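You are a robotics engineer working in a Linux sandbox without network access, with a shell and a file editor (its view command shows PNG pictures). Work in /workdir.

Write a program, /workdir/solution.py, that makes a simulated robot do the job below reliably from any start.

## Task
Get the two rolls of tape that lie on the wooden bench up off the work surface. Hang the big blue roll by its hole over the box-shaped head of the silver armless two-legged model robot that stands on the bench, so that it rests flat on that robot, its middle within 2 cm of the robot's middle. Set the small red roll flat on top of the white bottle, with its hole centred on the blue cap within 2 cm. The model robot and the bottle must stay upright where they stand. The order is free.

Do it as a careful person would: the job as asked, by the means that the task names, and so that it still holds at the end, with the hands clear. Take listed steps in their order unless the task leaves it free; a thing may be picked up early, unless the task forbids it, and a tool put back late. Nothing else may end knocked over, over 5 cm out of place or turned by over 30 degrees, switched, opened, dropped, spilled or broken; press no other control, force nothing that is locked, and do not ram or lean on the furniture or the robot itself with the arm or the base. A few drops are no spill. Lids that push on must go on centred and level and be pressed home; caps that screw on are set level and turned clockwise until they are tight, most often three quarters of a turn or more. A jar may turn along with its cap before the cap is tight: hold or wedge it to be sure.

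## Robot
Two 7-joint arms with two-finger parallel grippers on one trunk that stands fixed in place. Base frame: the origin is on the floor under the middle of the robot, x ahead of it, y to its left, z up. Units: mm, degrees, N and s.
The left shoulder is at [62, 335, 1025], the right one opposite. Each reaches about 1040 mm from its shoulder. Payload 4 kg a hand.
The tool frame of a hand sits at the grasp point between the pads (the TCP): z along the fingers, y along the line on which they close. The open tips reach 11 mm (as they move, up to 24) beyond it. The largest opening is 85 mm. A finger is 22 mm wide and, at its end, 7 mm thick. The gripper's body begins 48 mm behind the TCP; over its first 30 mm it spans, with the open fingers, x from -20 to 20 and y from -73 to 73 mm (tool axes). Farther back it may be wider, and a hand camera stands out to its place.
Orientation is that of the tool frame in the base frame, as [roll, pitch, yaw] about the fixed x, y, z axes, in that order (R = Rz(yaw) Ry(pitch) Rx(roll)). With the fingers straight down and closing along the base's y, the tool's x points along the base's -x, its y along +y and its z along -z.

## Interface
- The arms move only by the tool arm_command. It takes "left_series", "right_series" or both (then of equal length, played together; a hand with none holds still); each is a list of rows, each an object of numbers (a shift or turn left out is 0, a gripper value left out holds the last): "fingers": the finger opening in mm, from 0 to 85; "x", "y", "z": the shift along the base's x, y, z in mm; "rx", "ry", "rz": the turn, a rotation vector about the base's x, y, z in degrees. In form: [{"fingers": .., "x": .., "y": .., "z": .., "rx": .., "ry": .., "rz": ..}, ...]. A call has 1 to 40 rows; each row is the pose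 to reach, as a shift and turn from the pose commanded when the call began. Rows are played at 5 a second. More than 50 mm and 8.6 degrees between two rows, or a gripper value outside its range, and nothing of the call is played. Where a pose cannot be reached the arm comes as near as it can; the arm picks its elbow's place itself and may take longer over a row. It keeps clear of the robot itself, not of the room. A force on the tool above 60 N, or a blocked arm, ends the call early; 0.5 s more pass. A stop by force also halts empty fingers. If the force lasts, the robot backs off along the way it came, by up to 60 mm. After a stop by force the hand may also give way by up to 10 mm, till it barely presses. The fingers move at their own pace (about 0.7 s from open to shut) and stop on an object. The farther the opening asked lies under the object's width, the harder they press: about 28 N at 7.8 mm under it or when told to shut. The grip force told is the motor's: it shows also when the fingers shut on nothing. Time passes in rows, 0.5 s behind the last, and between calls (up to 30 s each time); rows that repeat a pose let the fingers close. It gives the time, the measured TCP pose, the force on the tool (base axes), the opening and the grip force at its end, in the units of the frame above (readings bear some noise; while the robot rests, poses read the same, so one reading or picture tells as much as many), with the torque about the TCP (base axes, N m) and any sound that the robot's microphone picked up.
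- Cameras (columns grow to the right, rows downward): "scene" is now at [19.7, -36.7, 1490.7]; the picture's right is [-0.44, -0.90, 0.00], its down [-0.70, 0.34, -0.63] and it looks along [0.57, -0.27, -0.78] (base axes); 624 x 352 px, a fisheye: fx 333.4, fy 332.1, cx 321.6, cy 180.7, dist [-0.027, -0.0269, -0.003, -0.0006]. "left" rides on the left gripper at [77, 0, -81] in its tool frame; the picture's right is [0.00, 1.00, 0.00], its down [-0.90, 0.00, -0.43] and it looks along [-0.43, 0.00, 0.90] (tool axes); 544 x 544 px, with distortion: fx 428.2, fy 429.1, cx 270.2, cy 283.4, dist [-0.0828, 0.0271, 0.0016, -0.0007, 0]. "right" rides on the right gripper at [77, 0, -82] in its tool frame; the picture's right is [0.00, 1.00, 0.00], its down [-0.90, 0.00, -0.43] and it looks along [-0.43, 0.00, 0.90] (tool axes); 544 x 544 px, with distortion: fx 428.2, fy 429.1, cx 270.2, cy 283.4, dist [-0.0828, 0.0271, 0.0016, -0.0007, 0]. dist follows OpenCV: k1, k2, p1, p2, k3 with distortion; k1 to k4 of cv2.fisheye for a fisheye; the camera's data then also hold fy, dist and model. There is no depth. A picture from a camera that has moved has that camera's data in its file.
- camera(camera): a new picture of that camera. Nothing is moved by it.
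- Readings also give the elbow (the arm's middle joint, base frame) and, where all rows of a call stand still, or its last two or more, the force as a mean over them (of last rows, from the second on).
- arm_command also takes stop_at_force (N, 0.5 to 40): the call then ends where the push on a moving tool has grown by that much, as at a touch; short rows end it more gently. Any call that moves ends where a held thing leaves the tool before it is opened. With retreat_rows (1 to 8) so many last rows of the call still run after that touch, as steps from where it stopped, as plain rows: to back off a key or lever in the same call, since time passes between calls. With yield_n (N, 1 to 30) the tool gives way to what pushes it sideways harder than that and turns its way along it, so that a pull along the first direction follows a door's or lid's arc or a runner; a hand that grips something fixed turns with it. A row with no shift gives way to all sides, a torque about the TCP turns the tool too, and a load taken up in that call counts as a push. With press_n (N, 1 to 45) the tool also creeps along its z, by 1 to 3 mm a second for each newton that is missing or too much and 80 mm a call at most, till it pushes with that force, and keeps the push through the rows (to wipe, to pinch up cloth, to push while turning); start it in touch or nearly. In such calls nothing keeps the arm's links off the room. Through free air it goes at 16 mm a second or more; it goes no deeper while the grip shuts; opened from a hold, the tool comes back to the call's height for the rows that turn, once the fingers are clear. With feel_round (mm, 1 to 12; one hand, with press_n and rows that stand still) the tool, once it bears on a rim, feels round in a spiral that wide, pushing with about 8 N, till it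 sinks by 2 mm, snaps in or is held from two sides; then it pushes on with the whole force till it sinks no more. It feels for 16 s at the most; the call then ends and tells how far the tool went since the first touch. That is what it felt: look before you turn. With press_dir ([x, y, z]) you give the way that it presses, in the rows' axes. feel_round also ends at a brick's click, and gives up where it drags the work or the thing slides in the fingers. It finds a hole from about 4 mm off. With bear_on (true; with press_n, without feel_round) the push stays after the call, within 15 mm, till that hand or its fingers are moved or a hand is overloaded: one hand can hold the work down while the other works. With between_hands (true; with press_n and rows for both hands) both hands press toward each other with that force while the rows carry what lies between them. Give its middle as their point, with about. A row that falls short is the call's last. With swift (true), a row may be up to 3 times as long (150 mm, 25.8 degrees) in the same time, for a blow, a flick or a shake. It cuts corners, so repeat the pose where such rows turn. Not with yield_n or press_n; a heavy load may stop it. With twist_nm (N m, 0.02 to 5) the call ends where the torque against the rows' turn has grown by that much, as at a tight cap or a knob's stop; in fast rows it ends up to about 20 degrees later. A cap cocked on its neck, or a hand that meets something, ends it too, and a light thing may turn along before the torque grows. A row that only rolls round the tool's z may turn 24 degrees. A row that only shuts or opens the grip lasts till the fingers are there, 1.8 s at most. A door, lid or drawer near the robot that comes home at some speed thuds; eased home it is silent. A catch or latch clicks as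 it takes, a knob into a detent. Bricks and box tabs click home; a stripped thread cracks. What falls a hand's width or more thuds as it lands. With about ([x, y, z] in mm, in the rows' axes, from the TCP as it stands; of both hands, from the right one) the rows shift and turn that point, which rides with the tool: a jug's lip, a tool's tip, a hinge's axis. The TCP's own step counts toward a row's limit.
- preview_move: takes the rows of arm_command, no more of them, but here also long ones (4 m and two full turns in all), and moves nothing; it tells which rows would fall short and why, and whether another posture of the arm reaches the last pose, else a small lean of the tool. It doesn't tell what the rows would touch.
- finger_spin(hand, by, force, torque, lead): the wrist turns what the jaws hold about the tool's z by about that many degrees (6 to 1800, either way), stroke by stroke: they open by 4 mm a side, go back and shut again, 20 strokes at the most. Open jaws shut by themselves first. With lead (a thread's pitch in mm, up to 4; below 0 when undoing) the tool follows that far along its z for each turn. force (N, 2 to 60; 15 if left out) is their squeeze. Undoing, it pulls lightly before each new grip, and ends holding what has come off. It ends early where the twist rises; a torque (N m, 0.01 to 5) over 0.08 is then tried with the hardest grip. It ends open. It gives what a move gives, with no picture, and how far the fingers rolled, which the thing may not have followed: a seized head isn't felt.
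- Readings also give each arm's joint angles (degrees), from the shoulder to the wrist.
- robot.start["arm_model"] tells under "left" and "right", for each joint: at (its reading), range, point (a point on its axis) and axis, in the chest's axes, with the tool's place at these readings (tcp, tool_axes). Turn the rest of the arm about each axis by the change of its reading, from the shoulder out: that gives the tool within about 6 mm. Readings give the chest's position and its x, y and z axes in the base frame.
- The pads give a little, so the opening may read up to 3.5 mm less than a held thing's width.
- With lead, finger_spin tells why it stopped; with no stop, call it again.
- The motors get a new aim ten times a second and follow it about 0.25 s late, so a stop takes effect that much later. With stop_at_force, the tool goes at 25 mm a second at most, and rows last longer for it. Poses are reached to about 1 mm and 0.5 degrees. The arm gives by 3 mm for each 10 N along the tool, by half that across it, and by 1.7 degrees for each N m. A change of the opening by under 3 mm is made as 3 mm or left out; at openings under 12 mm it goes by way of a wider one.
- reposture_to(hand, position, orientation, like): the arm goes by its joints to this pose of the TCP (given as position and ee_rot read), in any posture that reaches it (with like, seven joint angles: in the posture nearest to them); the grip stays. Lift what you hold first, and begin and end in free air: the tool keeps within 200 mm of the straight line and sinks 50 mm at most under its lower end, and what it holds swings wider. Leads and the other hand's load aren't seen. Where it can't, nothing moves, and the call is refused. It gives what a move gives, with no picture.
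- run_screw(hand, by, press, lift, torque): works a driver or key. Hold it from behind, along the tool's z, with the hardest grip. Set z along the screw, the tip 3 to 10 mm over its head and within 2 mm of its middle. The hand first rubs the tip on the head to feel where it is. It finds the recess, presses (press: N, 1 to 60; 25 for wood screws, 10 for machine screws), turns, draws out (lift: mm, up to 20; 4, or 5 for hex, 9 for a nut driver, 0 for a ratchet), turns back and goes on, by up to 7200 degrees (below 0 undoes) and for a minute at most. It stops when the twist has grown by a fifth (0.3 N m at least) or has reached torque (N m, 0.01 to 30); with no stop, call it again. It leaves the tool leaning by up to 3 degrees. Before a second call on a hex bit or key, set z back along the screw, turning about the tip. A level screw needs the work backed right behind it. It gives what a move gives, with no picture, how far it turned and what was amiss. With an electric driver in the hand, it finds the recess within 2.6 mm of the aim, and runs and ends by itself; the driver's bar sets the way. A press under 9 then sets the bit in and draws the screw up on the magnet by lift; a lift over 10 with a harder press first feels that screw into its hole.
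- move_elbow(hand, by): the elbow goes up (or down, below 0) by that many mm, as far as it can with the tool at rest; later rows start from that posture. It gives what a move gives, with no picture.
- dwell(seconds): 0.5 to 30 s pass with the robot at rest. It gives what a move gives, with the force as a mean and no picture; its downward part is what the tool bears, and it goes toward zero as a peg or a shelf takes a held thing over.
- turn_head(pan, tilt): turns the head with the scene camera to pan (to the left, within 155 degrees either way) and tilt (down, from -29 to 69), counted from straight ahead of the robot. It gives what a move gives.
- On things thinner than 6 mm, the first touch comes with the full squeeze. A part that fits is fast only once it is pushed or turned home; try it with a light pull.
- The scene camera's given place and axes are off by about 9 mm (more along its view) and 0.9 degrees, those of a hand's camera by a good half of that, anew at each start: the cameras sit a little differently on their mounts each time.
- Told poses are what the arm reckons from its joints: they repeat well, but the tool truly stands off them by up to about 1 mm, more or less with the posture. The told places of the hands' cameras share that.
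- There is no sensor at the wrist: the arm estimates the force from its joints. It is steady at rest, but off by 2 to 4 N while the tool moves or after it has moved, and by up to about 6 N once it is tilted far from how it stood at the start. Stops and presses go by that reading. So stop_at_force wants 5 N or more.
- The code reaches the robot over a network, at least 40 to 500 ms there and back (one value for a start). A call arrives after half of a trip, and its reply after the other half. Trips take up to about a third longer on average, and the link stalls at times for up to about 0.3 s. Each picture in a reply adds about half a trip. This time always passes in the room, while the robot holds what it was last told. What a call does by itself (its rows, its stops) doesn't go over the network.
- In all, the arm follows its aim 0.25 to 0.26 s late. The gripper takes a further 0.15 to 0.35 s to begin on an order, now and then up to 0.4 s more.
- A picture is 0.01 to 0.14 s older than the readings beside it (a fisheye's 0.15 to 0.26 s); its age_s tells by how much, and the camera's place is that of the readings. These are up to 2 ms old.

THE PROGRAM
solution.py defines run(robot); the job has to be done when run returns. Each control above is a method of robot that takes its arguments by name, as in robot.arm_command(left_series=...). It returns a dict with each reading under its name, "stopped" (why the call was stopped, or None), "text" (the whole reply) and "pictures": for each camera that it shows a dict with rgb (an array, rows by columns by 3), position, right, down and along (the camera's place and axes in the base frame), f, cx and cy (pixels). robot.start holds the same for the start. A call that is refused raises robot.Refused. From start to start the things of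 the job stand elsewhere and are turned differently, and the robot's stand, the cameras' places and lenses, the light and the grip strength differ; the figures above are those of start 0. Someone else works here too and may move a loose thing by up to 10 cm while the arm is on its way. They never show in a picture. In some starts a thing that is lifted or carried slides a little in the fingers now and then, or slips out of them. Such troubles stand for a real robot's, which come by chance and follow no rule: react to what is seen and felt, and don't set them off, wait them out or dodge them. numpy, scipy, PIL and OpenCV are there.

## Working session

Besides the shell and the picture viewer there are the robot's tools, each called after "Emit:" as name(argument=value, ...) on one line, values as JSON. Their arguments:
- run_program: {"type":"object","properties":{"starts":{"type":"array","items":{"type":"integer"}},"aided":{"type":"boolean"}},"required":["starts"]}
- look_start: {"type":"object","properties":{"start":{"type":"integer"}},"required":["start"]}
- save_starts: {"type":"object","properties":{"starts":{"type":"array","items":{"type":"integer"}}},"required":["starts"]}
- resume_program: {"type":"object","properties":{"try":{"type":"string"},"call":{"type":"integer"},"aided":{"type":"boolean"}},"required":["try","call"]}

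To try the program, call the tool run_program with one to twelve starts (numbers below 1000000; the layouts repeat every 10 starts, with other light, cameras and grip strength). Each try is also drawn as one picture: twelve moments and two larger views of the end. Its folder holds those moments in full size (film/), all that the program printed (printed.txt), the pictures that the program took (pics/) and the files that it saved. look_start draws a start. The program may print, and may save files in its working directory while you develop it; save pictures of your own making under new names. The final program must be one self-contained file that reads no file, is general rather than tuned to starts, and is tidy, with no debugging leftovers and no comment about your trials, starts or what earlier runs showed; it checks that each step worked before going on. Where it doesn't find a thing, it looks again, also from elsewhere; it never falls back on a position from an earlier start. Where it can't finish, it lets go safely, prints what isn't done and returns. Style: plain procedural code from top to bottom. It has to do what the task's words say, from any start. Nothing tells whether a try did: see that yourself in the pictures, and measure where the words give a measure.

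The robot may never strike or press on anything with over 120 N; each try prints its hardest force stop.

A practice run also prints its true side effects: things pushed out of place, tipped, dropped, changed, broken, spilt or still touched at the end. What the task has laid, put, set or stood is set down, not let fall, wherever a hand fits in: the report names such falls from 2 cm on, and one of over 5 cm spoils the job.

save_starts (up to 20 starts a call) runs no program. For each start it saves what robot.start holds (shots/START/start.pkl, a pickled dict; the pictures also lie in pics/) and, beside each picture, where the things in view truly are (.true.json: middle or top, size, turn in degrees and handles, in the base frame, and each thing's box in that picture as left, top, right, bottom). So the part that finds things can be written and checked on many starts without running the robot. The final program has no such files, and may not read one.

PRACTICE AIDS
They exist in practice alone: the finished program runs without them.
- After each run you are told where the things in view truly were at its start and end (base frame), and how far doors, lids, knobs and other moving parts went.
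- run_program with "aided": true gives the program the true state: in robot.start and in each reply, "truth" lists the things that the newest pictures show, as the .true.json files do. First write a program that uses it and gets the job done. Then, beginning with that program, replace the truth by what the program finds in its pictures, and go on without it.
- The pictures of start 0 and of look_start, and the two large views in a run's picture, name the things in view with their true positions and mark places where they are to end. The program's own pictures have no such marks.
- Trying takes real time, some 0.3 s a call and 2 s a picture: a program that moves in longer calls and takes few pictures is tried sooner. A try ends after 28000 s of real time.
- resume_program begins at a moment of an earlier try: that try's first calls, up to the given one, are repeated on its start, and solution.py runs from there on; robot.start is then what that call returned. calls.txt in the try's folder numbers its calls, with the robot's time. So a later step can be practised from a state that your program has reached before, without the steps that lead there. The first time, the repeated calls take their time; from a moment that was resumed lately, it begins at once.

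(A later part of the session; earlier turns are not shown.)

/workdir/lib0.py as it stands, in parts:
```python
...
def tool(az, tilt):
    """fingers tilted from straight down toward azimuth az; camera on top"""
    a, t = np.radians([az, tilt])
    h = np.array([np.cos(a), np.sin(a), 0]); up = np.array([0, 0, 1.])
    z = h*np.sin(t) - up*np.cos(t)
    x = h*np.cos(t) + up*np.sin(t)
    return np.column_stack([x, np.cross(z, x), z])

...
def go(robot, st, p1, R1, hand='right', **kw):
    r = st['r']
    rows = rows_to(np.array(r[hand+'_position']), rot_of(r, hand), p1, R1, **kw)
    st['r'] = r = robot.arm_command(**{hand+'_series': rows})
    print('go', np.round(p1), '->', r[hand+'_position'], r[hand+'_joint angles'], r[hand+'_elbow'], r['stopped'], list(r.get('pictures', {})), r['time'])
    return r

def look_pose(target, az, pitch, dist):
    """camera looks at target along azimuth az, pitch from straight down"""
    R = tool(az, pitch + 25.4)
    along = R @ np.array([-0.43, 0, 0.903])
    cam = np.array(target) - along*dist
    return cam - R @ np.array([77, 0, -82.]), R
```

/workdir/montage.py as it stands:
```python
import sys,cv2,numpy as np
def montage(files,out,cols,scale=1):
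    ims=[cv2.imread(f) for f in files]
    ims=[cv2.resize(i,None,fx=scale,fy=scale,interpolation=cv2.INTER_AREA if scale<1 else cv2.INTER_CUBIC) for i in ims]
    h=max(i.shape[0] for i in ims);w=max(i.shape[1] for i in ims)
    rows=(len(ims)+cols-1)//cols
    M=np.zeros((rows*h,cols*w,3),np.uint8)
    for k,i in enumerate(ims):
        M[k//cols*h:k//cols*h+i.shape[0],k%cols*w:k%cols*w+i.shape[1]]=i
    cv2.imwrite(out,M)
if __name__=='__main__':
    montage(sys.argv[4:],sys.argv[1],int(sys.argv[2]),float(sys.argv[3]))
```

View /workdir/v/a.png

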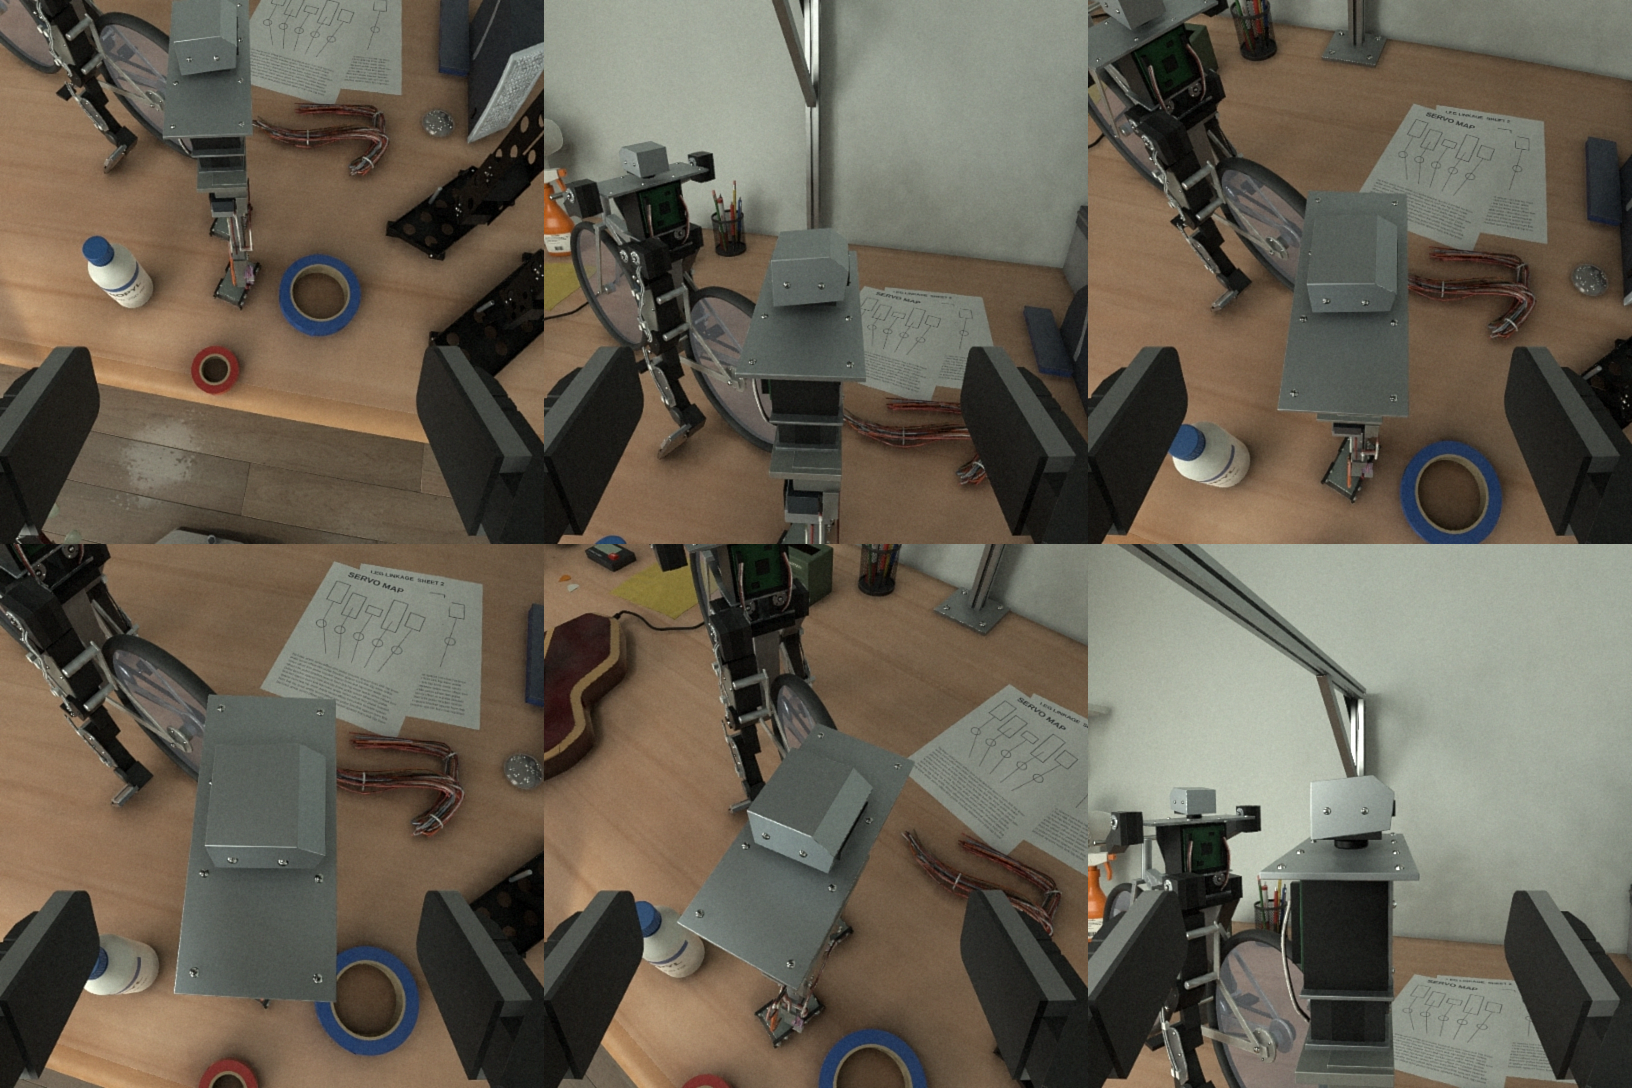

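View /workdir/v/b.png

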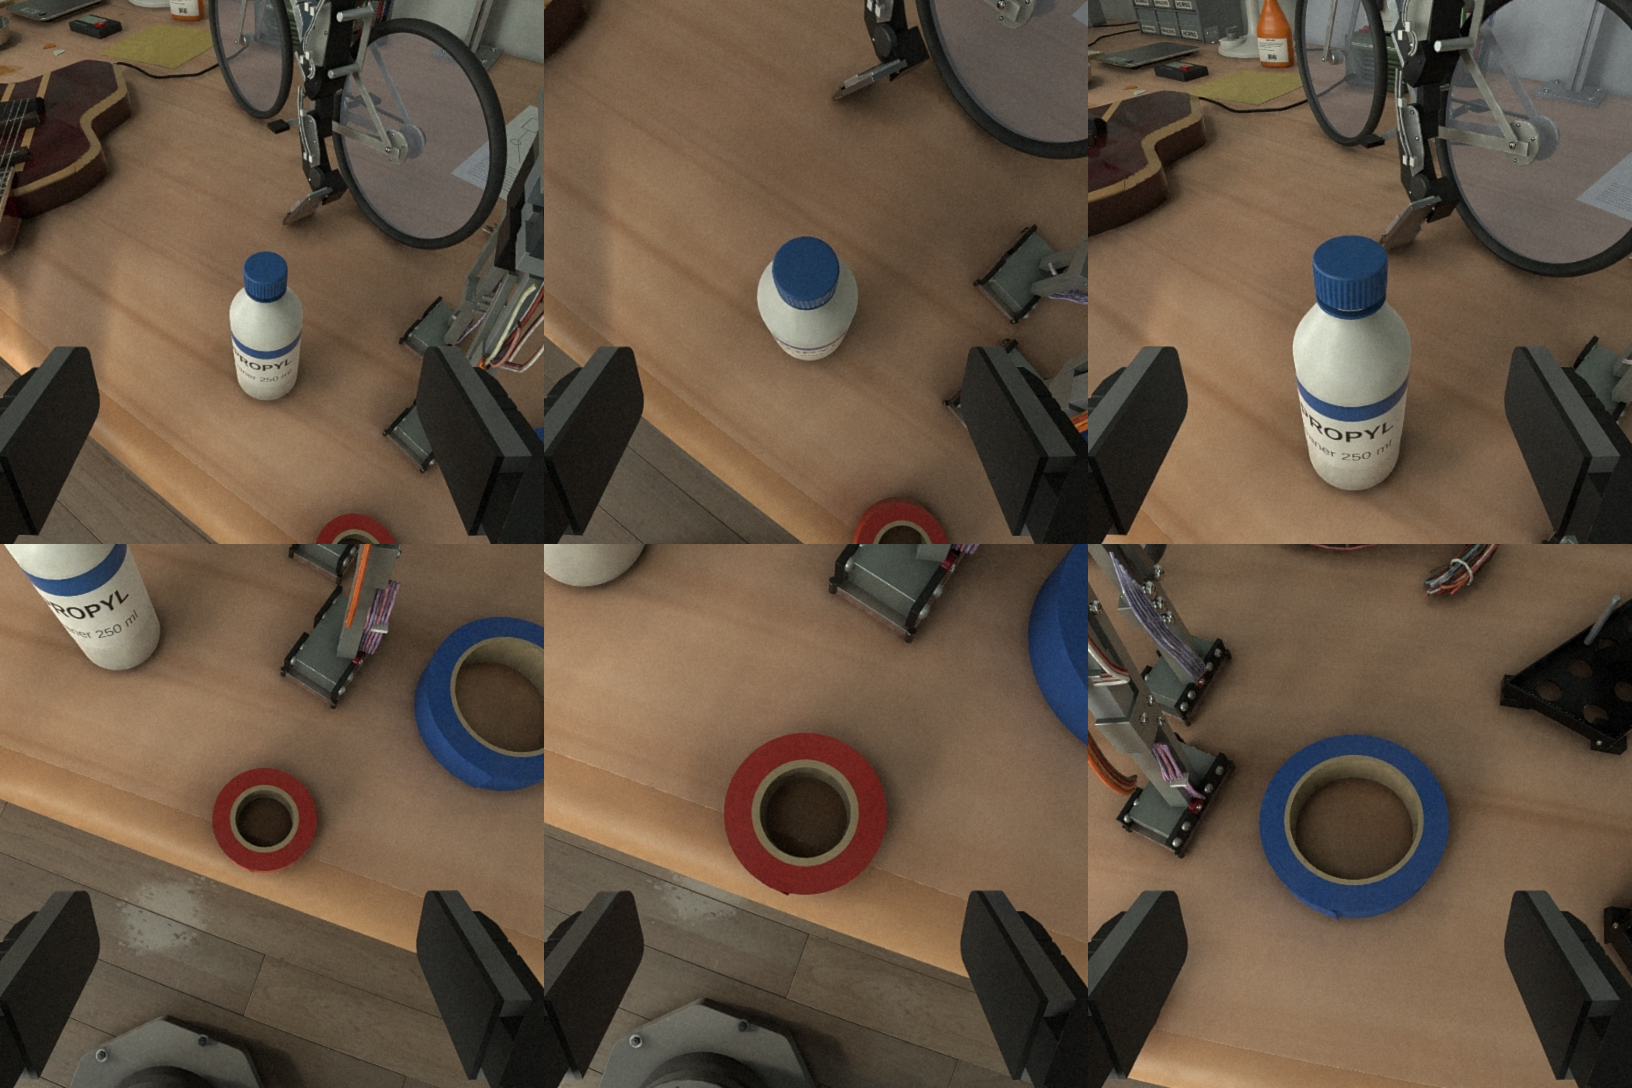

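View /workdir/v/c.png

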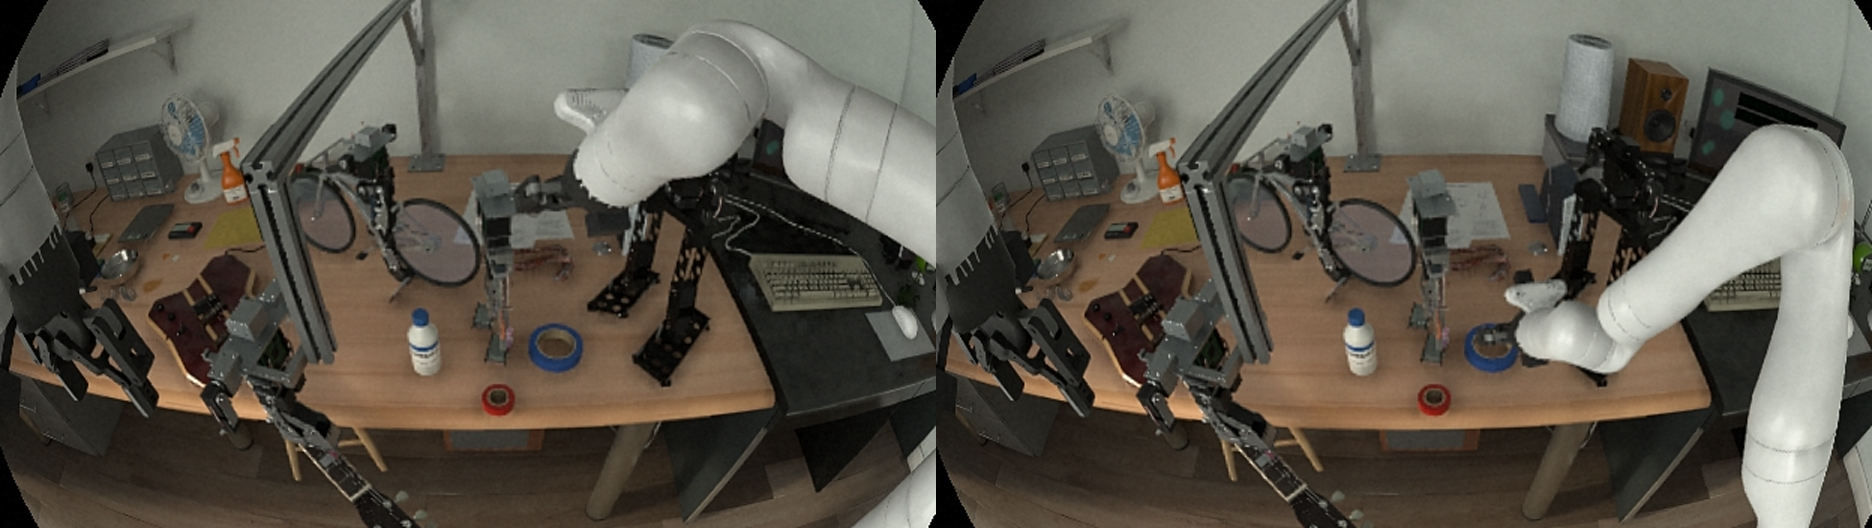

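```bash
cd /workdir; cat > dev.py <<'E'
import json,glob,pickle,numpy as np,cv2
from scipy.spatial.transform import Rotation as Rot
from scipy.optimize import least_squares
def load(f):
    d=json.load(open(f.replace('.png','.json')))
    for k in ['position','right','down','along','dist']: d[k]=np.array(d[k],float)
    d['rgb']=cv2.imread(f)[:,:,::-1].copy(); d['file']=f
    return d
def axes(p):
    u,_,vt=np.linalg.svd(np.column_stack([p['right'],p['down'],p['along']])); return u@vt
def K(p): return np.array([[p['f'],0,p['cx']],[0,p['fy'],p['cy']],[0,0,1]])
def fix(p,e):
    R=axes(p); q=dict(p); q['position']=p['position']+R@e[:3]
    R=R@Rot.from_rotvec(e[3:],degrees=True).as_matrix()
    q['right'],q['down'],q['along']=R.T; return q
def proj(p,X):
    c=(np.asarray(X,float)-p['position'])@axes(p)
    x,y=c[...,0]/c[...,2],c[...,1]/c[...,2]; r2=x*x+y*y
    if p['model']=='fisheye':
        r=np.sqrt(r2)+1e-12;t=np.arctan(r);k=p['dist'];s=t*(1+k[0]*t**2+k[1]*t**4+k[2]*t**6+k[3]*t**8)/r
        xd,yd=x*s,y*s
    else:
        k1,k2,p1,p2,k3=p['dist'];s=1+k1*r2+k2*r2*r2+k3*r2**3
        xd=x*s+2*p1*x*y+p2*(r2+2*x*x);yd=y*s+p1*(r2+2*y*y)+2*p2*x*y
    return np.stack([xd*p['f']+p['cx'],yd*p['fy']+p['cy']],-1)
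def rays(p,uv):
    uv=np.asarray(uv,float).reshape(-1,1,2)
    n=(cv2.fisheye.undistortPoints(uv,K(p),p['dist']) if p['model']=='fisheye' else cv2.undistortPoints(uv,K(p),p['dist'])).reshape(-1,2)
    d=np.c_[n,np.ones(len(n))]@axes(p).T
    return d/np.linalg.norm(d,axis=1,keepdims=True)
def onz(p,uv,z):
    d=rays(p,uv); return p['position']+d*((z-p['position'][2])/d[:,2])[:,None]
def tri(obs):
    A=np.zeros((3,3));b=np.zeros(3)
    for p,uv in obs:
        d=rays(p,uv)[0];M=np.eye(3)-np.outer(d,d);A+=M;b+=M@p['position']
    X=np.linalg.solve(A,b)
    return X,[round(float(np.linalg.norm(proj(p,X)-uv)),1) for p,uv in obs]
def calib(P,verbose=True):
    sift=cv2.SIFT_create(contrastThreshold=0.015);F=[sift.detectAndCompute(cv2.cvtColor(p['rgb'],cv2.COLOR_RGB2GRAY),None) for p in P]
    M=[]
    for i in range(len(P)):
        for j in range(i):
            if np.linalg.norm(P[i]['position']-P[j]['position'])<15: continue
            m=[a for a,b in cv2.BFMatcher().knnMatch(F[i][1],F[j][1],k=2) if a.distance<0.7*b.distance]
            if len(m)<8: continue
            a=np.array([F[i][0][x.queryIdx].pt for x in m]);b=np.array([F[j][0][x.trainIdx].pt for x in m])
            k=np.linalg.norm(a-b,axis=1)>3
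            if k.sum()>=8: M.append((i,j,rays(P[i],a[k])@axes(P[i]),rays(P[j],b[k])@axes(P[j])))
    def res(e):
        Q=[fix(p,e) for p in P];out=[]
        for i,j,a,b in M:
            a=a@axes(Q[i]).T;b=b@axes(Q[j]).T;t=Q[i]['position']-Q[j]['position']
            n1=np.cross(t,a);n2=np.cross(t,b)
            out.append((n1*b).sum(1)/np.sqrt((n1**2).sum(1)+(n2**2).sum(1))*430)
        return np.concatenate(out+[e/np.array([4,4,4,.4,.4,.4])*.5])
    s=least_squares(res,np.zeros(6),loss='cauchy',f_scale=1.5);s=least_squares(res,s.x,loss='cauchy',f_scale=.5)
    if verbose: print('calib',s.x.round(2),len(s.fun),np.median(abs(res(np.zeros(6)))).round(2),np.median(abs(s.fun)).round(2))
    return s.x
def rect(p,c,z,half,res):
    g=np.arange(-half,half,res);X=np.stack([c[0]-g[:,None]+0*g,c[1]-g[None,:]+0*g[:,None],np.full((len(g),len(g)),z)],-1)
    uv=proj(p,X).astype(np.float32);return cv2.remap(p['rgb'],uv[...,0],uv[...,1],cv2.INTER_CUBIC)
def truth(s):
    T={}
    for c in ['scene','right','left']:
        for t in json.load(open(f'shots/{s}/pics/000_{c}.true.json'))['things']: T[t['name']]=t
    return T
def save(f,im): cv2.imwrite(f,np.ascontiguousarray(im[:,:,::-1]))
E
python3 - <<'E'
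from dev import *
for s in range(20):
    d=pickle.load(open(f'shots/{s}/start.pkl','rb'));p=d['pictures']['right']
    R=Rot.from_euler('xyz',d['right_ee_rot'],degrees=True).as_matrix()
    print(s,((p['position']-d['right_position'])@R).round(1),(p['along']@R).round(3),(p['right']@R).round(3),p['f'],p['cx'],p['cy'],p['dist'],p['rgb'].shape,d['pictures']['scene']['rgb'].shape)
P=[load(f) for f in sorted(glob.glob('runs/004_start0/pics/*right.png'))]
e=calib(P);pickle.dump(e,open('v/e0.pkl','wb'))
Q=[fix(p,e) for p in P]
ims=[]
for k in [2,3,4,5,6]:
    c=proj(Q[k],[755,-17,1085]).astype(int);x0,y0=c[0]-130,c[1]-130 if k!=4 else c[1]-140
    im=cv2.resize(Q[k]['rgb'][y0:y0+300,x0:x0+260],None,fx=3,fy=3,interpolation=cv2.INTER_CUBIC);print(k,x0,y0)
    ims.append(np.clip(im*1.4,0,255).astype(np.uint8))
save('v/a.png',np.vstack([np.hstack(ims[:2]),np.hstack([ims[2],ims[3]])]));save('v/b.png',ims[4])
E
```

```text
0 [ 77.5  -0.8 -81.5] [-0.43  -0.001  0.903] [-0.     1.     0.001] 428.2 270.2 283.4 [-0.0828  0.0271  0.0016 -0.0007  0.    ] (544, 544, 3) (352, 624, 3)
1 [ 76.5  -0.9 -81.6] [-0.43  -0.001  0.903] [0.001 1.    0.002] 428.2 270.2 283.4 [-0.0828  0.0271  0.0016 -0.0007  0.    ] (544, 544, 3) (352, 624, 3)
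2 [ 76.2  -0.7 -81.6] [-0.431  0.002  0.902] [ 0.001  1.    -0.001] 428.2 270.2 283.4 [-0.0828  0.0271  0.0016 -0.0007  0.    ] (544, 544, 3) (352, 624, 3)
3 [ 76.3   0.2 -81.2] [-0.43   0.     0.903] [0.001 1.    0.   ] 428.2 270.2 283.4 [-0.0828  0.0271  0.0016 -0.0007  0.    ] (544, 544, 3) (352, 624, 3)
4 [ 77.7   0.2 -81.2] [-0.432 -0.     0.902] [-0.001  1.    -0.   ] 428.2 270.2 283.4 [-0.0828  0.0271  0.0016 -0.0007  0.    ] (544, 544, 3) (352, 624, 3)
5 [ 76.   -0.1 -81.7] [-0.431 -0.001  0.902] [-0.     1.     0.001] 428.2 270.2 283.4 [-0.0828  0.0271  0.0016 -0.0007  0.    ] (544, 544, 3) (352, 624, 3)
6 [ 76.9  -0.6 -81.6] [-0.43  -0.     0.903] [-0.  1.  0.] 428.2 270.2 283.4 [-0.0828  0.0271  0.0016 -0.0007  0.    ] (544, 544, 3) (352, 624, 3)
7 [ 77.   -1.1 -81.3] [-0.43  -0.002  0.903] [-0.001  1.     0.001] 428.2 270.2 283.4 [-0.0828  0.0271  0.0016 -0.0007  0.    ] (544, 544, 3) (352, 624, 3)
8 [ 77.5   0.2 -81.6] [-0.431  0.001  0.903] [-0.001  1.    -0.001] 428.2 270.2 283.4 [-0.0828  0.0271  0.0016 -0.0007  0.    ] (544, 544, 3) (352, 624, 3)
9 [ 77.2  -0.3 -81.4] [-0.431  0.001  0.902] [ 0.     1.    -0.001] 428.2 270.2 283.4 [-0.0828  0.0271  0.0016 -0.0007  0.    ] (544, 544, 3) (352, 624, 3)
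10 [ 77.2   0.5 -81.3] [-0.43  -0.001  0.903] [-0.002  1.     0.   ] 428.2 270.2 283.4 [-0.0828  0.0271  0.0016 -0.0007  0.    ] (544, 544, 3) (352, 624, 3)
11 [ 76.6  -0.7 -81.3] [-0.431  0.     0.902] [-0.  1. -0.] 428.2 270.2 283.4 [-0.0828  0.0271  0.0016 -0.0007  0.    ] (544, 544, 3) (352, 624, 3)
12 [ 76.1  -0.1 -81.3] [-0.431  0.001  0.902] [-0.001  1.    -0.001] 428.2 270.2 283.4 [-0.0828  0.0271  0.0016 -0.0007  0.    ] (544, 544, 3) (352, 624, 3)
13 [ 77.4   0.4 -81.7] [-0.429 -0.     0.903] [0. 1. 0.] 428.2 270.2 283.4 [-0.0828  0.0271  0.0016 -0.0007  0.    ] (544, 544, 3) (352, 624, 3)
14 [ 77.3   0.5 -81.3] [-0.431 -0.     0.903] [0.001 1.    0.   ] 428.2 270.2 283.4 [-0.0828  0.0271  0.0016 -0.0007  0.    ] (544, 544, 3) (352, 624, 3)
15 [ 76.3  -0.8 -81.2] [-0.43  -0.001  0.903] [-0.001  1.     0.   ] 428.2 270.2 283.4 [-0.0828  0.0271  0.0016 -0.0007  0.    ] (544, 544, 3) (352, 624, 3)
16 [ 77.2   0.9 -81.4] [-0.431 -0.001  0.903] [0.001 1.    0.001] 428.2 270.2 283.4 [-0.0828  0.0271  0.0016 -0.0007  0.    ] (544, 544, 3) (352, 624, 3)
17 [ 77.    1.  -81.2] [-0.432  0.     0.902] [0.001 1.    0.   ] 428.2 270.2 283.4 [-0.0828  0.0271  0.0016 -0.0007  0.    ] (544, 544, 3) (352, 624, 3)
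18 [ 76.5  -0.7 -81.5] [-0.431 -0.001  0.902] [-0.003  1.    -0.   ] 428.2 270.2 283.4 [-0.0828  0.0271  0.0016 -0.0007  0.    ] (544, 544, 3) (352, 624, 3)
19 [ 76.9  -0.6 -81.6] [-0.43  -0.001  0.903] [0.001 1.    0.002] 428.2 270.2 283.4 [-0.0828  0.0271  0.0016 -0.0007  0.    ] (544, 544, 3) (352, 624, 3)
calib [ 3.41  4.52  5.8  -0.23 -0.1   0.04] 1957 13.13 12.91
2 133 145
3 131 140
4 132 129
5 132 141
6 132 143
```

View /workdir/v/a.png

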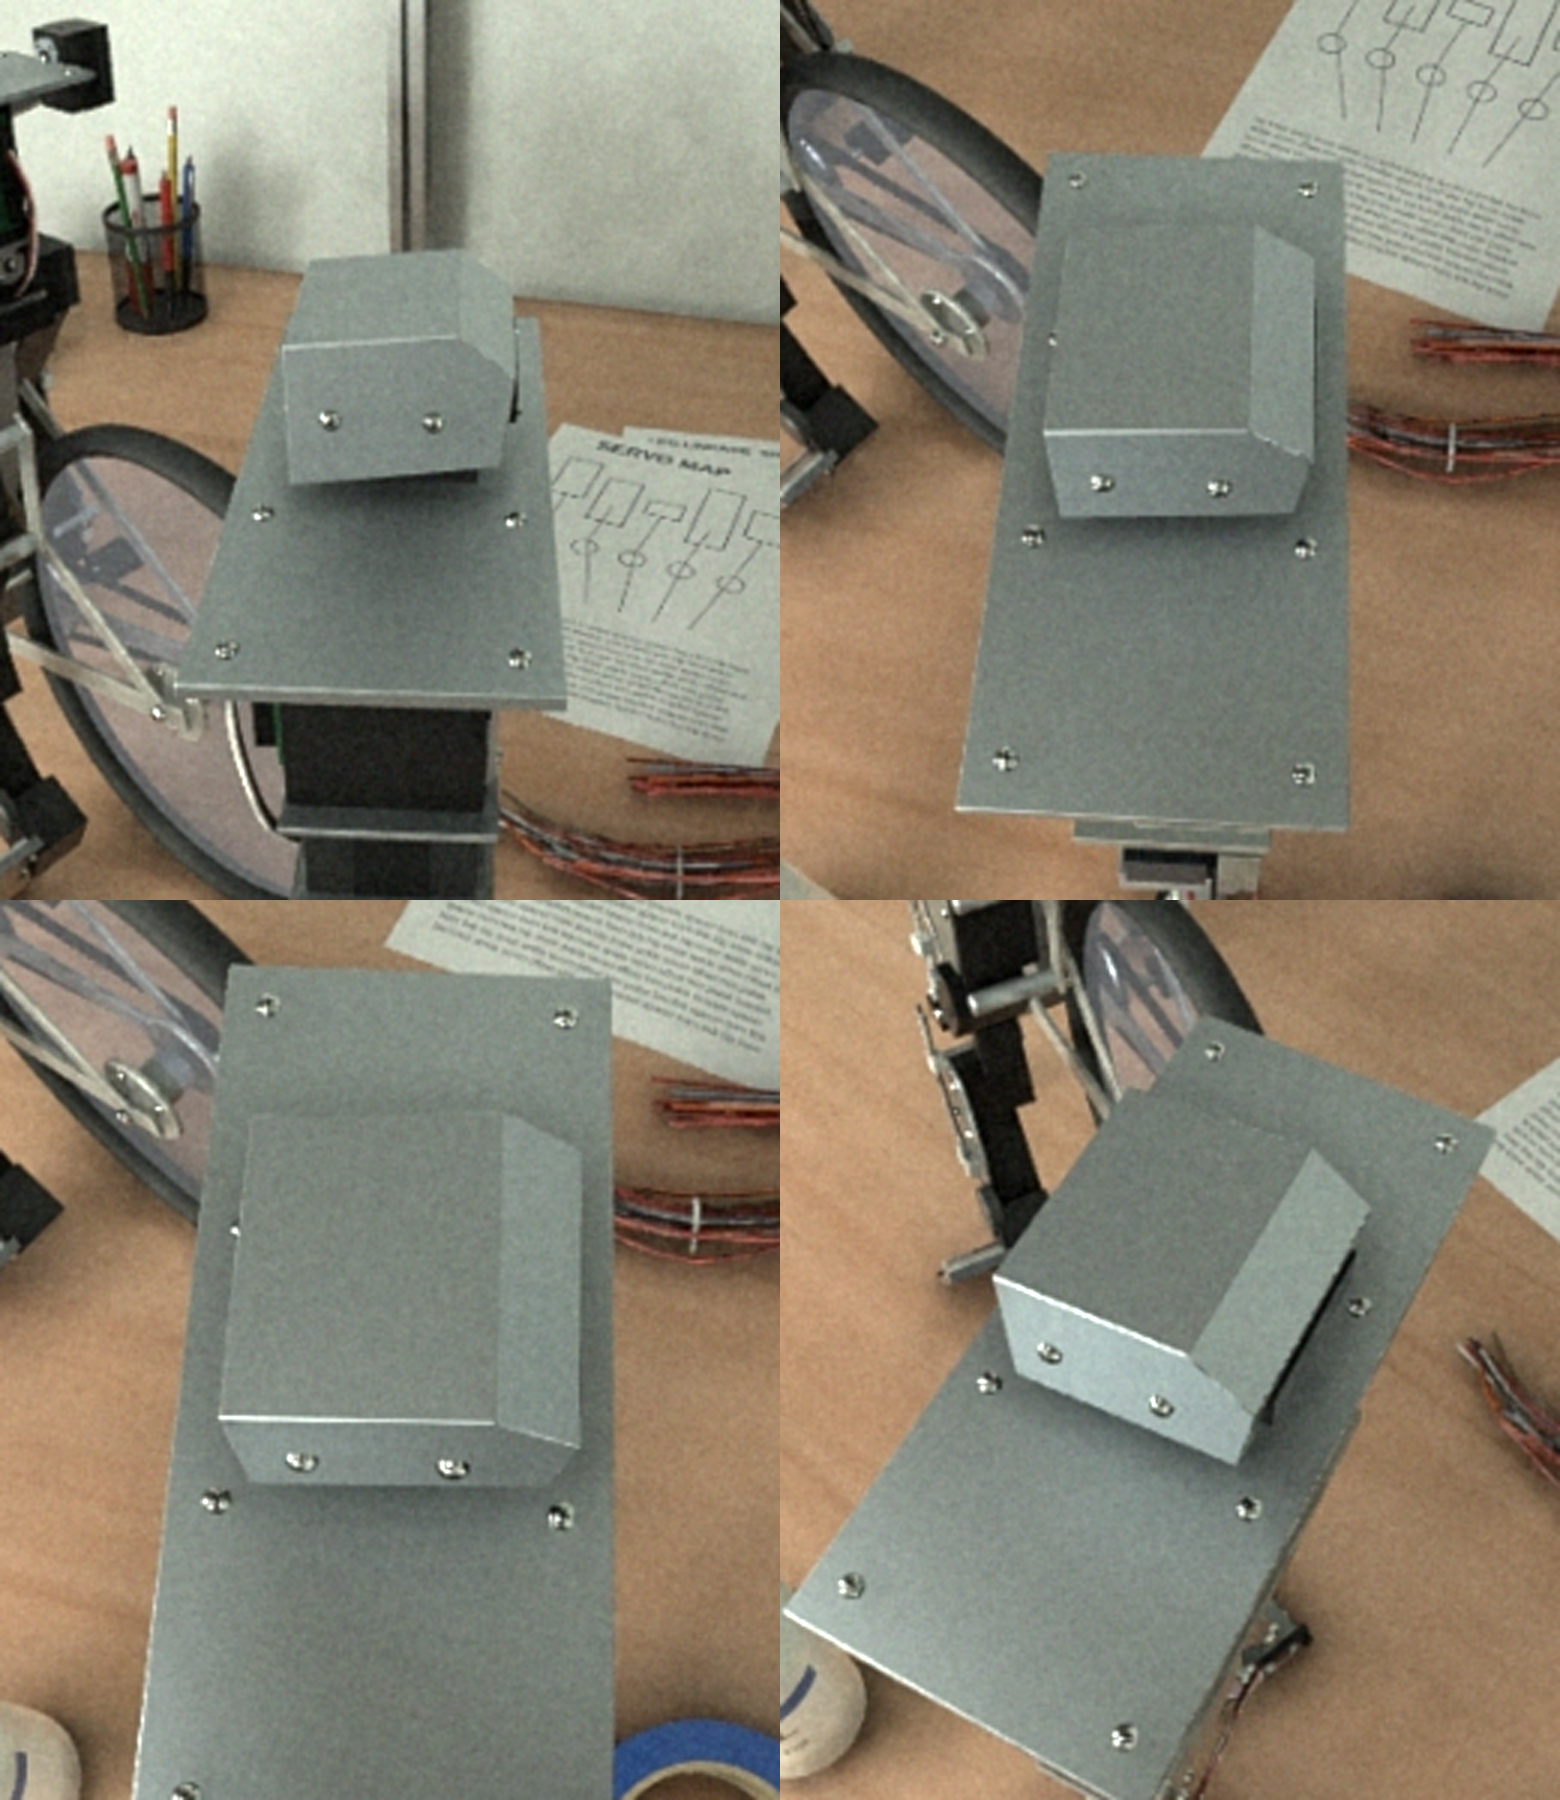

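View /workdir/v/b.png

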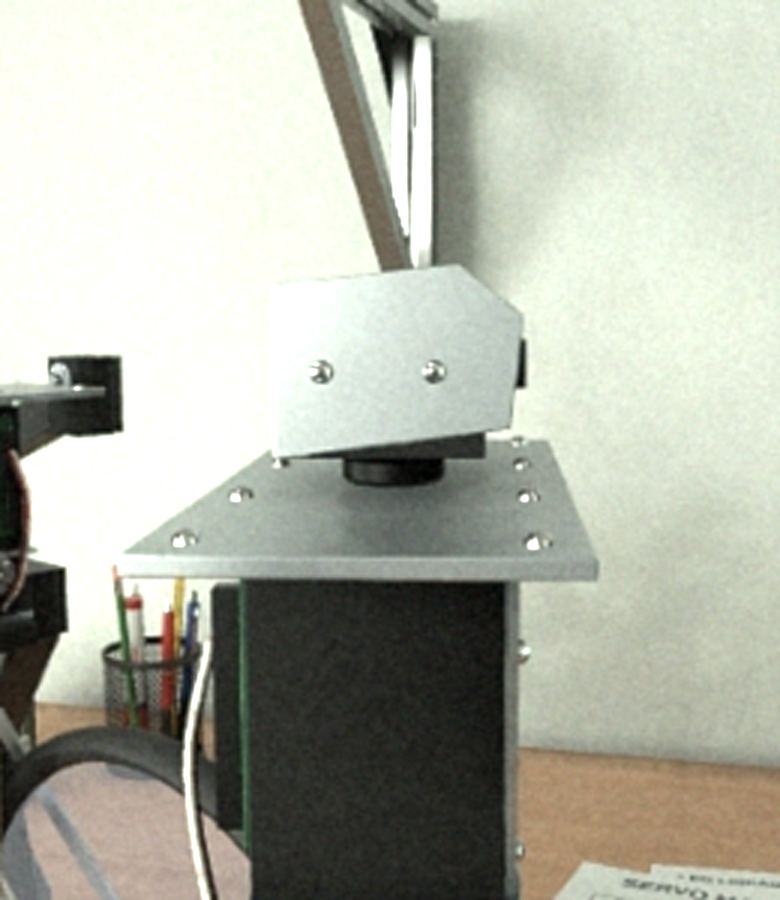

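```bash
cd /workdir; python3 - <<'E'
from dev import *
P=[load(f) for f in sorted(glob.glob('runs/004_start0/pics/*right.png'))]
V={2:(133,145,0,0,dict(pnl=(177,683),pnr=(565,697),pfr=(538,319),snl=(226,650),snr=(519,657),sml=(262,513),smr=(514,519),hntl=(283,348),hncs=(460,336),hnce=(513,373),hnbr=(497,466),hnbl=(291,484),hftl=(309,260),hfcs=(463,249),hfce=(512,290))),
3:(131,140,780,0,dict(pnl=(957,805),pnr=(1349,826),pfl=(1048,154),pfr=(1343,163),snl=(1005,760),snr=(1303,773),sml=(1032,537),smr=(1304,548),sfl=(1076,179),sfr=(1307,188),hntl=(1044,433),hncs=(1250,432),hnce=(1311,459),hnbr=(1293,512),hnbl=(1061,515),hftl=(1067,225),hfcs=(1256,225),hfce=(1313,259))),
4:(132,129,0,900,dict(pfl=(230,965),pfr=(611,980),sfl=(265,1005),sfr=(565,1017),sml=(216,1500),smr=(560,1516),hntl=(220,1417),hncs=(497,1422),hnce=(579,1446),hnbr=(548,1486),hnbl=(251,1482),hftl=(252,1116),hfcs=(503,1113),hfce=(581,1153))),
5:(132,141,780,900,dict(pnl=(786,1608),pfl=(1200,1017),pfr=(1497,1132),snl=(850,1585),snr=(1124,1736),sml=(988,1382),smr=(1248,1508),sfl=(1213,1050),sfr=(1445,1142),hntl=(994,1277),hncs=(1189,1354),hnce=(1254,1412),hnbr=(1238,1464),hnbl=(1018,1370),hftl=(1128,1089),hfcs=(1315,1148),hfce=(1370,1210))),
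6:(132,143,0,0,dict(pnl=(124,556),pnr=(598,560),pfr=(549,441),snl=(184,540),snr=(537,542),sml=(240,494),smr=(527,497),hntl=(272,284),hncs=(460,264),hnce=(523,313),hnbr=(511,428),hnbl=(280,459)))}
O={}
for k,(x0,y0,ox,oy,d) in V.items():
    for n,(u,v) in d.items(): O.setdefault(n,[]).append((k,np.array([x0+(u-ox+.5)/3-.5,y0+(v-oy+.5)/3-.5])))
def res(e):
    Q=[fix(p,e) for p in P];out=[]
    for n,o in O.items():
        X,_=tri([(Q[k],uv) for k,uv in o])
        out+= [proj(Q[k],X)-uv for k,uv in o]
    return np.concatenate(out+[e/np.array([4,4,4,.4,.4,.4])])
s=least_squares(res,np.zeros(6),loss='soft_l1');print(s.x,np.std(res(np.zeros(6))),np.std(s.fun))
Q=[fix(p,s.x) for p in P]
pickle.dump(s.x,open('v/e0.pkl','wb'))
X={n:tri([(Q[k],uv) for k,uv in o]) for n,o in O.items()}
c=np.mean([X[n][0] for n in ['pnl','pnr','pfl','pfr']],0);u=X['pfl'][0]+X['pfr'][0]-X['pnl'][0]-X['pnr'][0];a=np.arctan2(u[1],u[0]);print(c,np.degrees(a))
R=Rot.from_euler('z',a-np.pi/2).as_matrix()
for n,(x,r) in X.items(): print(n,x.round(1),((x-c)@R).round(1),r)
ims=[rect(Q[11],[578,-21],739,40,.1),rect(Q[8],[670,120],871,40,.1)]
save('v/a.png',np.clip(np.hstack(ims+[rect(Q[12],[705,-142],745,80,.2)])*1.5,0,255).astype(np.uint8))
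E
```

```text
[ 3.94163373  2.99608094  4.74545483 -0.48385412 -0.14454799  0.1255499 ] 1.2744190342041852 0.3838813563155598
[ 755.4610166   -17.75645372 1069.71300745] 12.281121989454459
pnl [ 684.6   -2.4 1070.2] [-30.1 -66.    0.5] [0.4, 0.1, 0.5, 0.1]
pnr [ 697.2  -61.2 1070.1] [ 30.1 -66.2   0.4] [0.2, 0.3, 0.2]
pfr [ 826.4  -33.3 1069.5] [30.3 66.  -0.2] [0.2, 0.1, 0.4, 0.4, 0.2]
snl [ 693.    -7.2 1070.9] [-23.6 -58.8   1.1] [0.4, 0.5, 0.2, 0.9]
snr [ 703.   -52.6 1071. ] [ 22.9 -58.7   1.3] [0.5, 0.3, 0.5, 0.6]
sml [7.3030e+02 8.0000e-01 1.0709e+03] [-23.5 -20.6   1.2] [0.1, 0.4, 0.3, 0.2, 0.7]
smr [ 740.4  -44.4 1070.8] [ 22.8 -20.4   1. ] [0.5, 0.1, 0.2, 0.1, 0.6]
hntl [ 733.    -4.2 1104.6] [-18.  -19.1  34.9] [0.3, 0.5, 0.4, 0.3, 0.7]
hncs [ 739.5  -33.7 1107.6] [ 12.2 -19.   37.9] [0.6, 0.7, 0.1, 0.8, 0.8]
hnce [ 741.5  -43.1 1100.1] [ 21.8 -19.   30.4] [0.6, 0.3, 0.4, 0.3, 0.5]
hnbr [ 741.1  -41.4 1081.6] [ 20.  -19.1  11.9] [0.9, 0.6, 0.5, 0.2, 0.1]
hnbl [ 733.1   -4.3 1076.5] [-17.9 -19.    6.8] [0.2, 0.2, 0.7, 0.6, 1.0]
hftl [ 770.1    3.9 1104.5] [-18.   18.9  34.8] [0.1, 1.4, 0.3, 1.2]
hfcs [ 776.7  -25.7 1107.2] [12.3 19.  37.5] [0.2, 0.3, 0.8, 0.3]
hfce [ 778.6  -35.4 1098.8] [22.1 18.8 29.1] [0.2, 0.3, 0.2, 0.1]
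pfl [ 813.6   25.9 1069.1] [-30.3  66.1  -0.7] [0.3, 1.0, 0.7]
sfl [ 807.    17.5 1071. ] [-23.5  57.9   1.3] [0.3, 0.4, 0.2]
sfr [ 817.5  -27.8 1070.2] [23.  58.5  0.5] [0.1, 0.1, 0.2]
```

View /workdir/v/a.png

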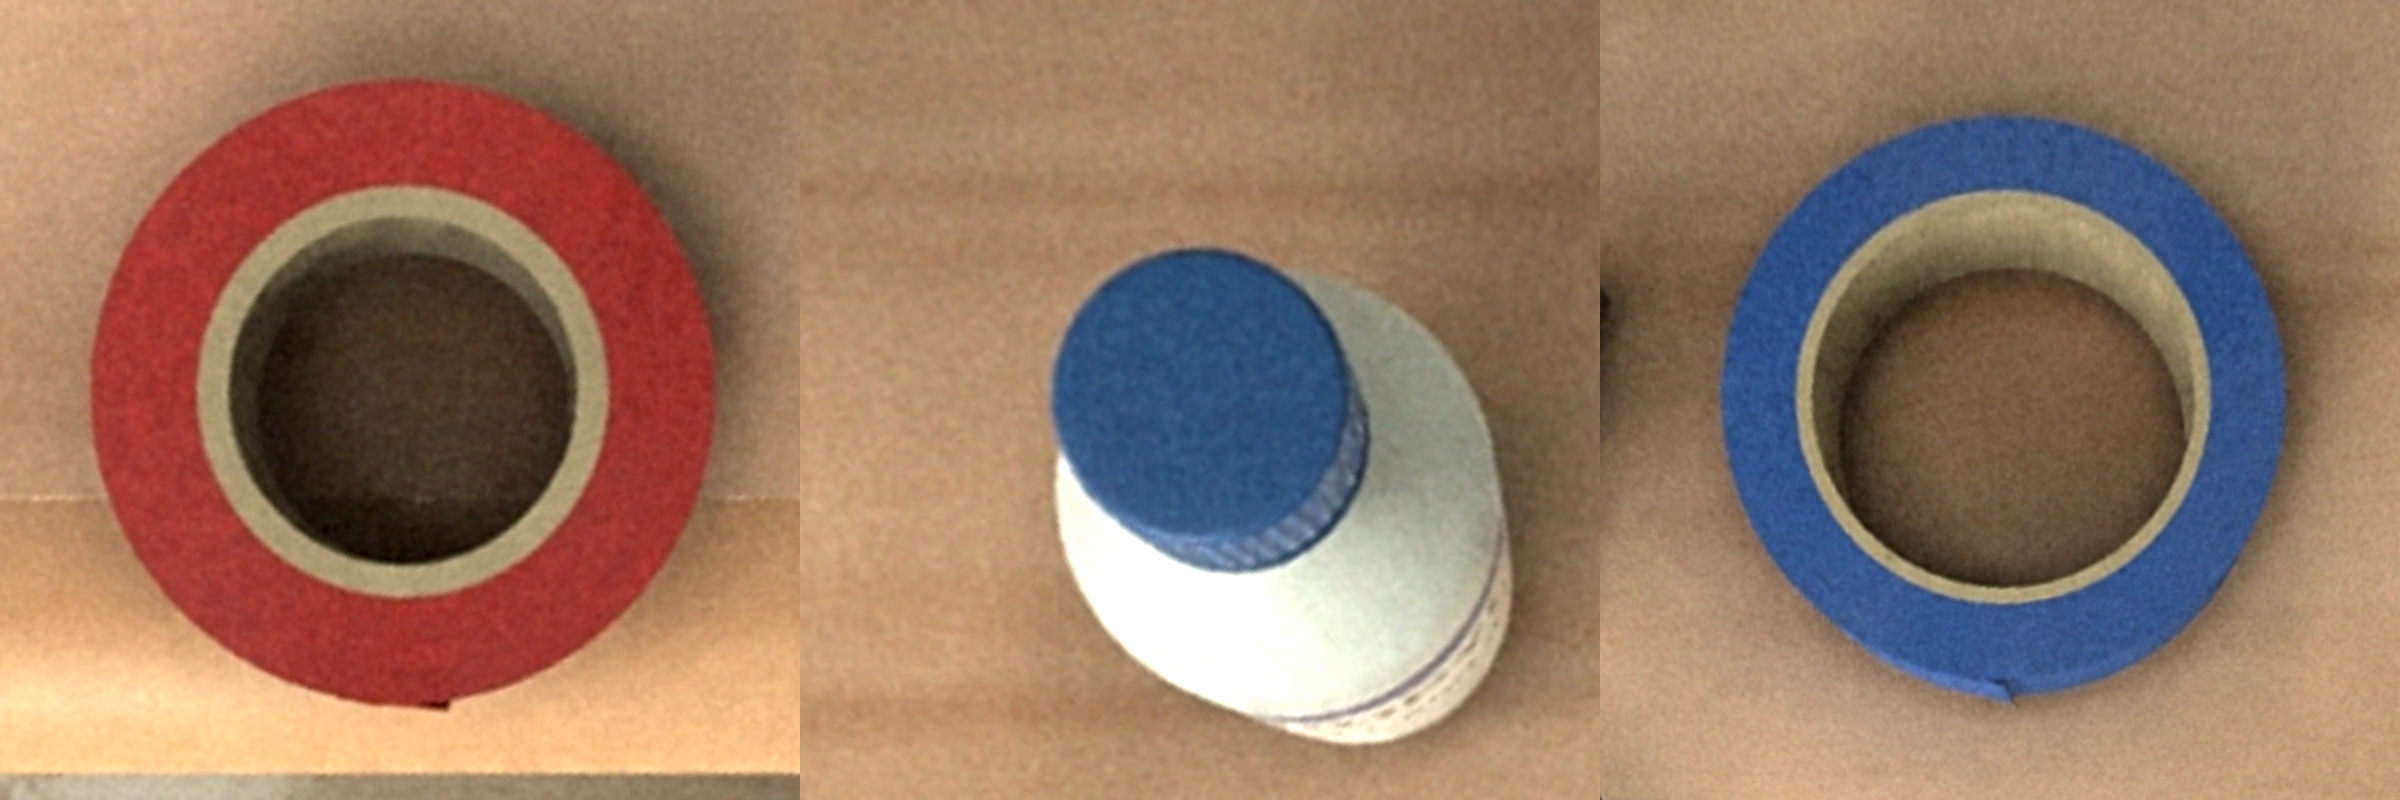

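```bash
cd /workdir; cat lib0.py > solution.py; cat >> solution.py <<'E'

def run(robot):
    st = {'r': robot.start}
    r = robot.start
    robot.turn_head(pan=0, tilt=45)
    p = np.array(r['right_position'])
    go(robot, st, [450, -150, 1100], tool(90, 0))
    # left camera looks along -y at the right hand
    for tgt, pitch, dist in [([450, -150, 1130], 75, 250)]:
        pl, Rl = look_pose(tgt, -90, pitch, dist)
        go(robot, st, [330, 60, 1200], tool(-90, 0), 'left')
        go(robot, st, pl + [-100, 0, 0], Rl, 'left')
    go(robot, st, [350, -150, 1100], tool(90, 0))
    for f in [85, 62, 34, 22]:
        st['r'] = robot.arm_command(right_series=[{'fingers': f}]*4)
        print(st['r']['right_opening'], st['r']['right_position'], st['r']['right_ee_rot'])
        robot.camera(camera='left'); robot.camera(camera='right')
    go(robot, st, [350, -150, 1100], tool(0, 0))
    robot.camera(camera='left')
    go(robot, st, [350, -150, 1030], tool(0, 0))
    robot.camera(camera='left'); robot.camera(camera='scene')
E
```

```text
(no output)
```

Emit:
run_program(starts=[11], aided=true)

```text
start 11: the program ran to its end; ended at 29 s after 22 calls; force stops 0; side effects: none; picture: runs/005_start11/film.png
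truly, at the start (base frame, mm): masking tape middle [638.0, -80.0, 732.0], turned 167.0 degrees; linkage robot middle [777.0, 3.0, 897.0], turned 175.0 degrees; insulating tape middle [594.0, 62.0, 729.0], turned 38.0 degrees; alcohol bottle middle [670.0, 170.0, 794.0], turned -90.0 degrees; stilt robot head middle [426.0, 344.0, 1104.0], turned to -0.0 degrees (shut -60.0, open 60.0); stilt robot left arm middle [324.0, 368.0, 1051.0], turned to -0.0 degrees (shut 0.0, open 100.0); stilt robot middle [426.0, 340.0, 934.0], turned -90.0 degrees; black robot left arm middle [691.0, -333.0, 1095.0], turned to -0.0 degrees (shut 0.0, open 100.0)
truly, at the end (base frame, mm): masking tape middle [638.0, -80.0, 732.0], turned 167.0 degrees; linkage robot middle [777.0, 3.0, 897.0], turned 175.0 degrees; insulating tape middle [594.0, 62.0, 729.0], turned 38.0 degrees; stilt robot head middle [426.0, 344.0, 1104.0], turned to -0.0 degrees (shut -60.0, open 60.0); stilt robot left arm middle [324.0, 368.0, 1051.0], turned to -0.0 degrees (shut 0.0, open 100.0); stilt robot middle [426.0, 340.0, 934.0], turned -90.0 degrees; black robot left arm middle [691.0, -333.0, 1095.0], turned to -0.0 degrees (shut 0.0, open 100.0); linkage robot head middle [778.0, 6.0, 1091.0], turned to 0.0 degrees (shut -60.0, open 60.0); a string tuning peg middle [344.0, 162.0, 717.0], turned to 0.0 degrees (shut -180.0, open 180.0)
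truly, parts that move: stilt robot head turns from -60 (shut) to 60 (open) degrees: -0 at the start, -0 to -0 on the way, -0 at the end; stilt robot left arm turns from 0 (shut) to 100 (open) degrees: -0 at the start, -0 to -0 on the way, -0 at the end; black robot left arm turns from 0 (shut) to 100 (open) degrees: -0 at the start, -0 to -0 on the way, -0 at the end; linkage robot head turns from -60 (shut) to 60 (open) degrees: 0 at the start, 0 to 0 on the way, 0 at the end; a string tuning peg turns from -180 (shut) to 180 (open) degrees: 0 at the start, 0 to 0 on the way, 0 at the end
go [ 450 -150 1100] -> [449.9, -149.7, 1099.0] [31.8, 16.1, 9.9, 77.8, -2.6, 86.6, 67.6] [163.0, -272.9, 1429.0] None [] 4.5
go [ 330   60 1200] -> [330.6, 59.5, 1200.4] [47.6, 10.4, 3.5, 66.5, -0.4, 103.2, 45.9] [116.1, 277.0, 1439.0] None [] 7.8
go [ 350.   -3. 1134.] -> [349.8, 2.3, 1141.2] [20.3, 25.9, 21.6, 134.8, -96.2, 103.3, 159.9] [236.0, 271.1, 1402.0] stopped in row 15 (left hand): the arm was blocked (forearm on something outside); the commanded pose is now the measured one [] 11.7
go [ 350 -150 1100] -> [350.6, -149.6, 1099.9] [37.0, 4.0, 5.8, 92.4, -0.3, 83.7, 58.7] [87.0, -316.0, 1444.1] None [] 13.8
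85.3 [350.6, -149.6, 1099.8] [180.0, 0.2, 89.9]
62.4 [351.0, -148.8, 1099.8] [180.0, 0.2, 89.9]
34.4 [350.6, -148.8, 1100.0] [180.0, 0.2, 89.9]
22.5 [351.2, -148.8, 1099.2] [180.0, 0.2, 89.9]
go [ 350 -150 1100] -> [349.4, -150.2, 1100.4] [39.4, 3.7, 8.2, 92.7, -0.3, 83.6, -31.1] [84.8, -317.0, 1445.0] None [] 27.1
go [ 350 -150 1030] -> [350.0, -150.1, 1029.7] [38.4, 6.0, 7.7, 103.4, -1.0, 70.7, -30.1] [97.9, -305.8, 1442.9] None [] 28.6
```

```bash
cd /workdir; ls runs/005_start11/pics/*.png; python3 montage.py v/a.png 3 1 $(ls runs/005_start11/pics/*left.png | sed -n 2,7p)
```

```text
runs/005_start11/pics/000_left.png
runs/005_start11/pics/000_right.png
runs/005_start11/pics/000_scene.png
runs/005_start11/pics/009_left.png
runs/005_start11/pics/010_right.png
runs/005_start11/pics/012_left.png
runs/005_start11/pics/013_right.png
runs/005_start11/pics/016_left.png
runs/005_start11/pics/017_right.png
runs/005_start11/pics/019_left.png
runs/005_start11/pics/020_right.png
runs/005_start11/pics/023_left.png
runs/005_start11/pics/025_left.png
runs/005_start11/pics/026_scene.png
```

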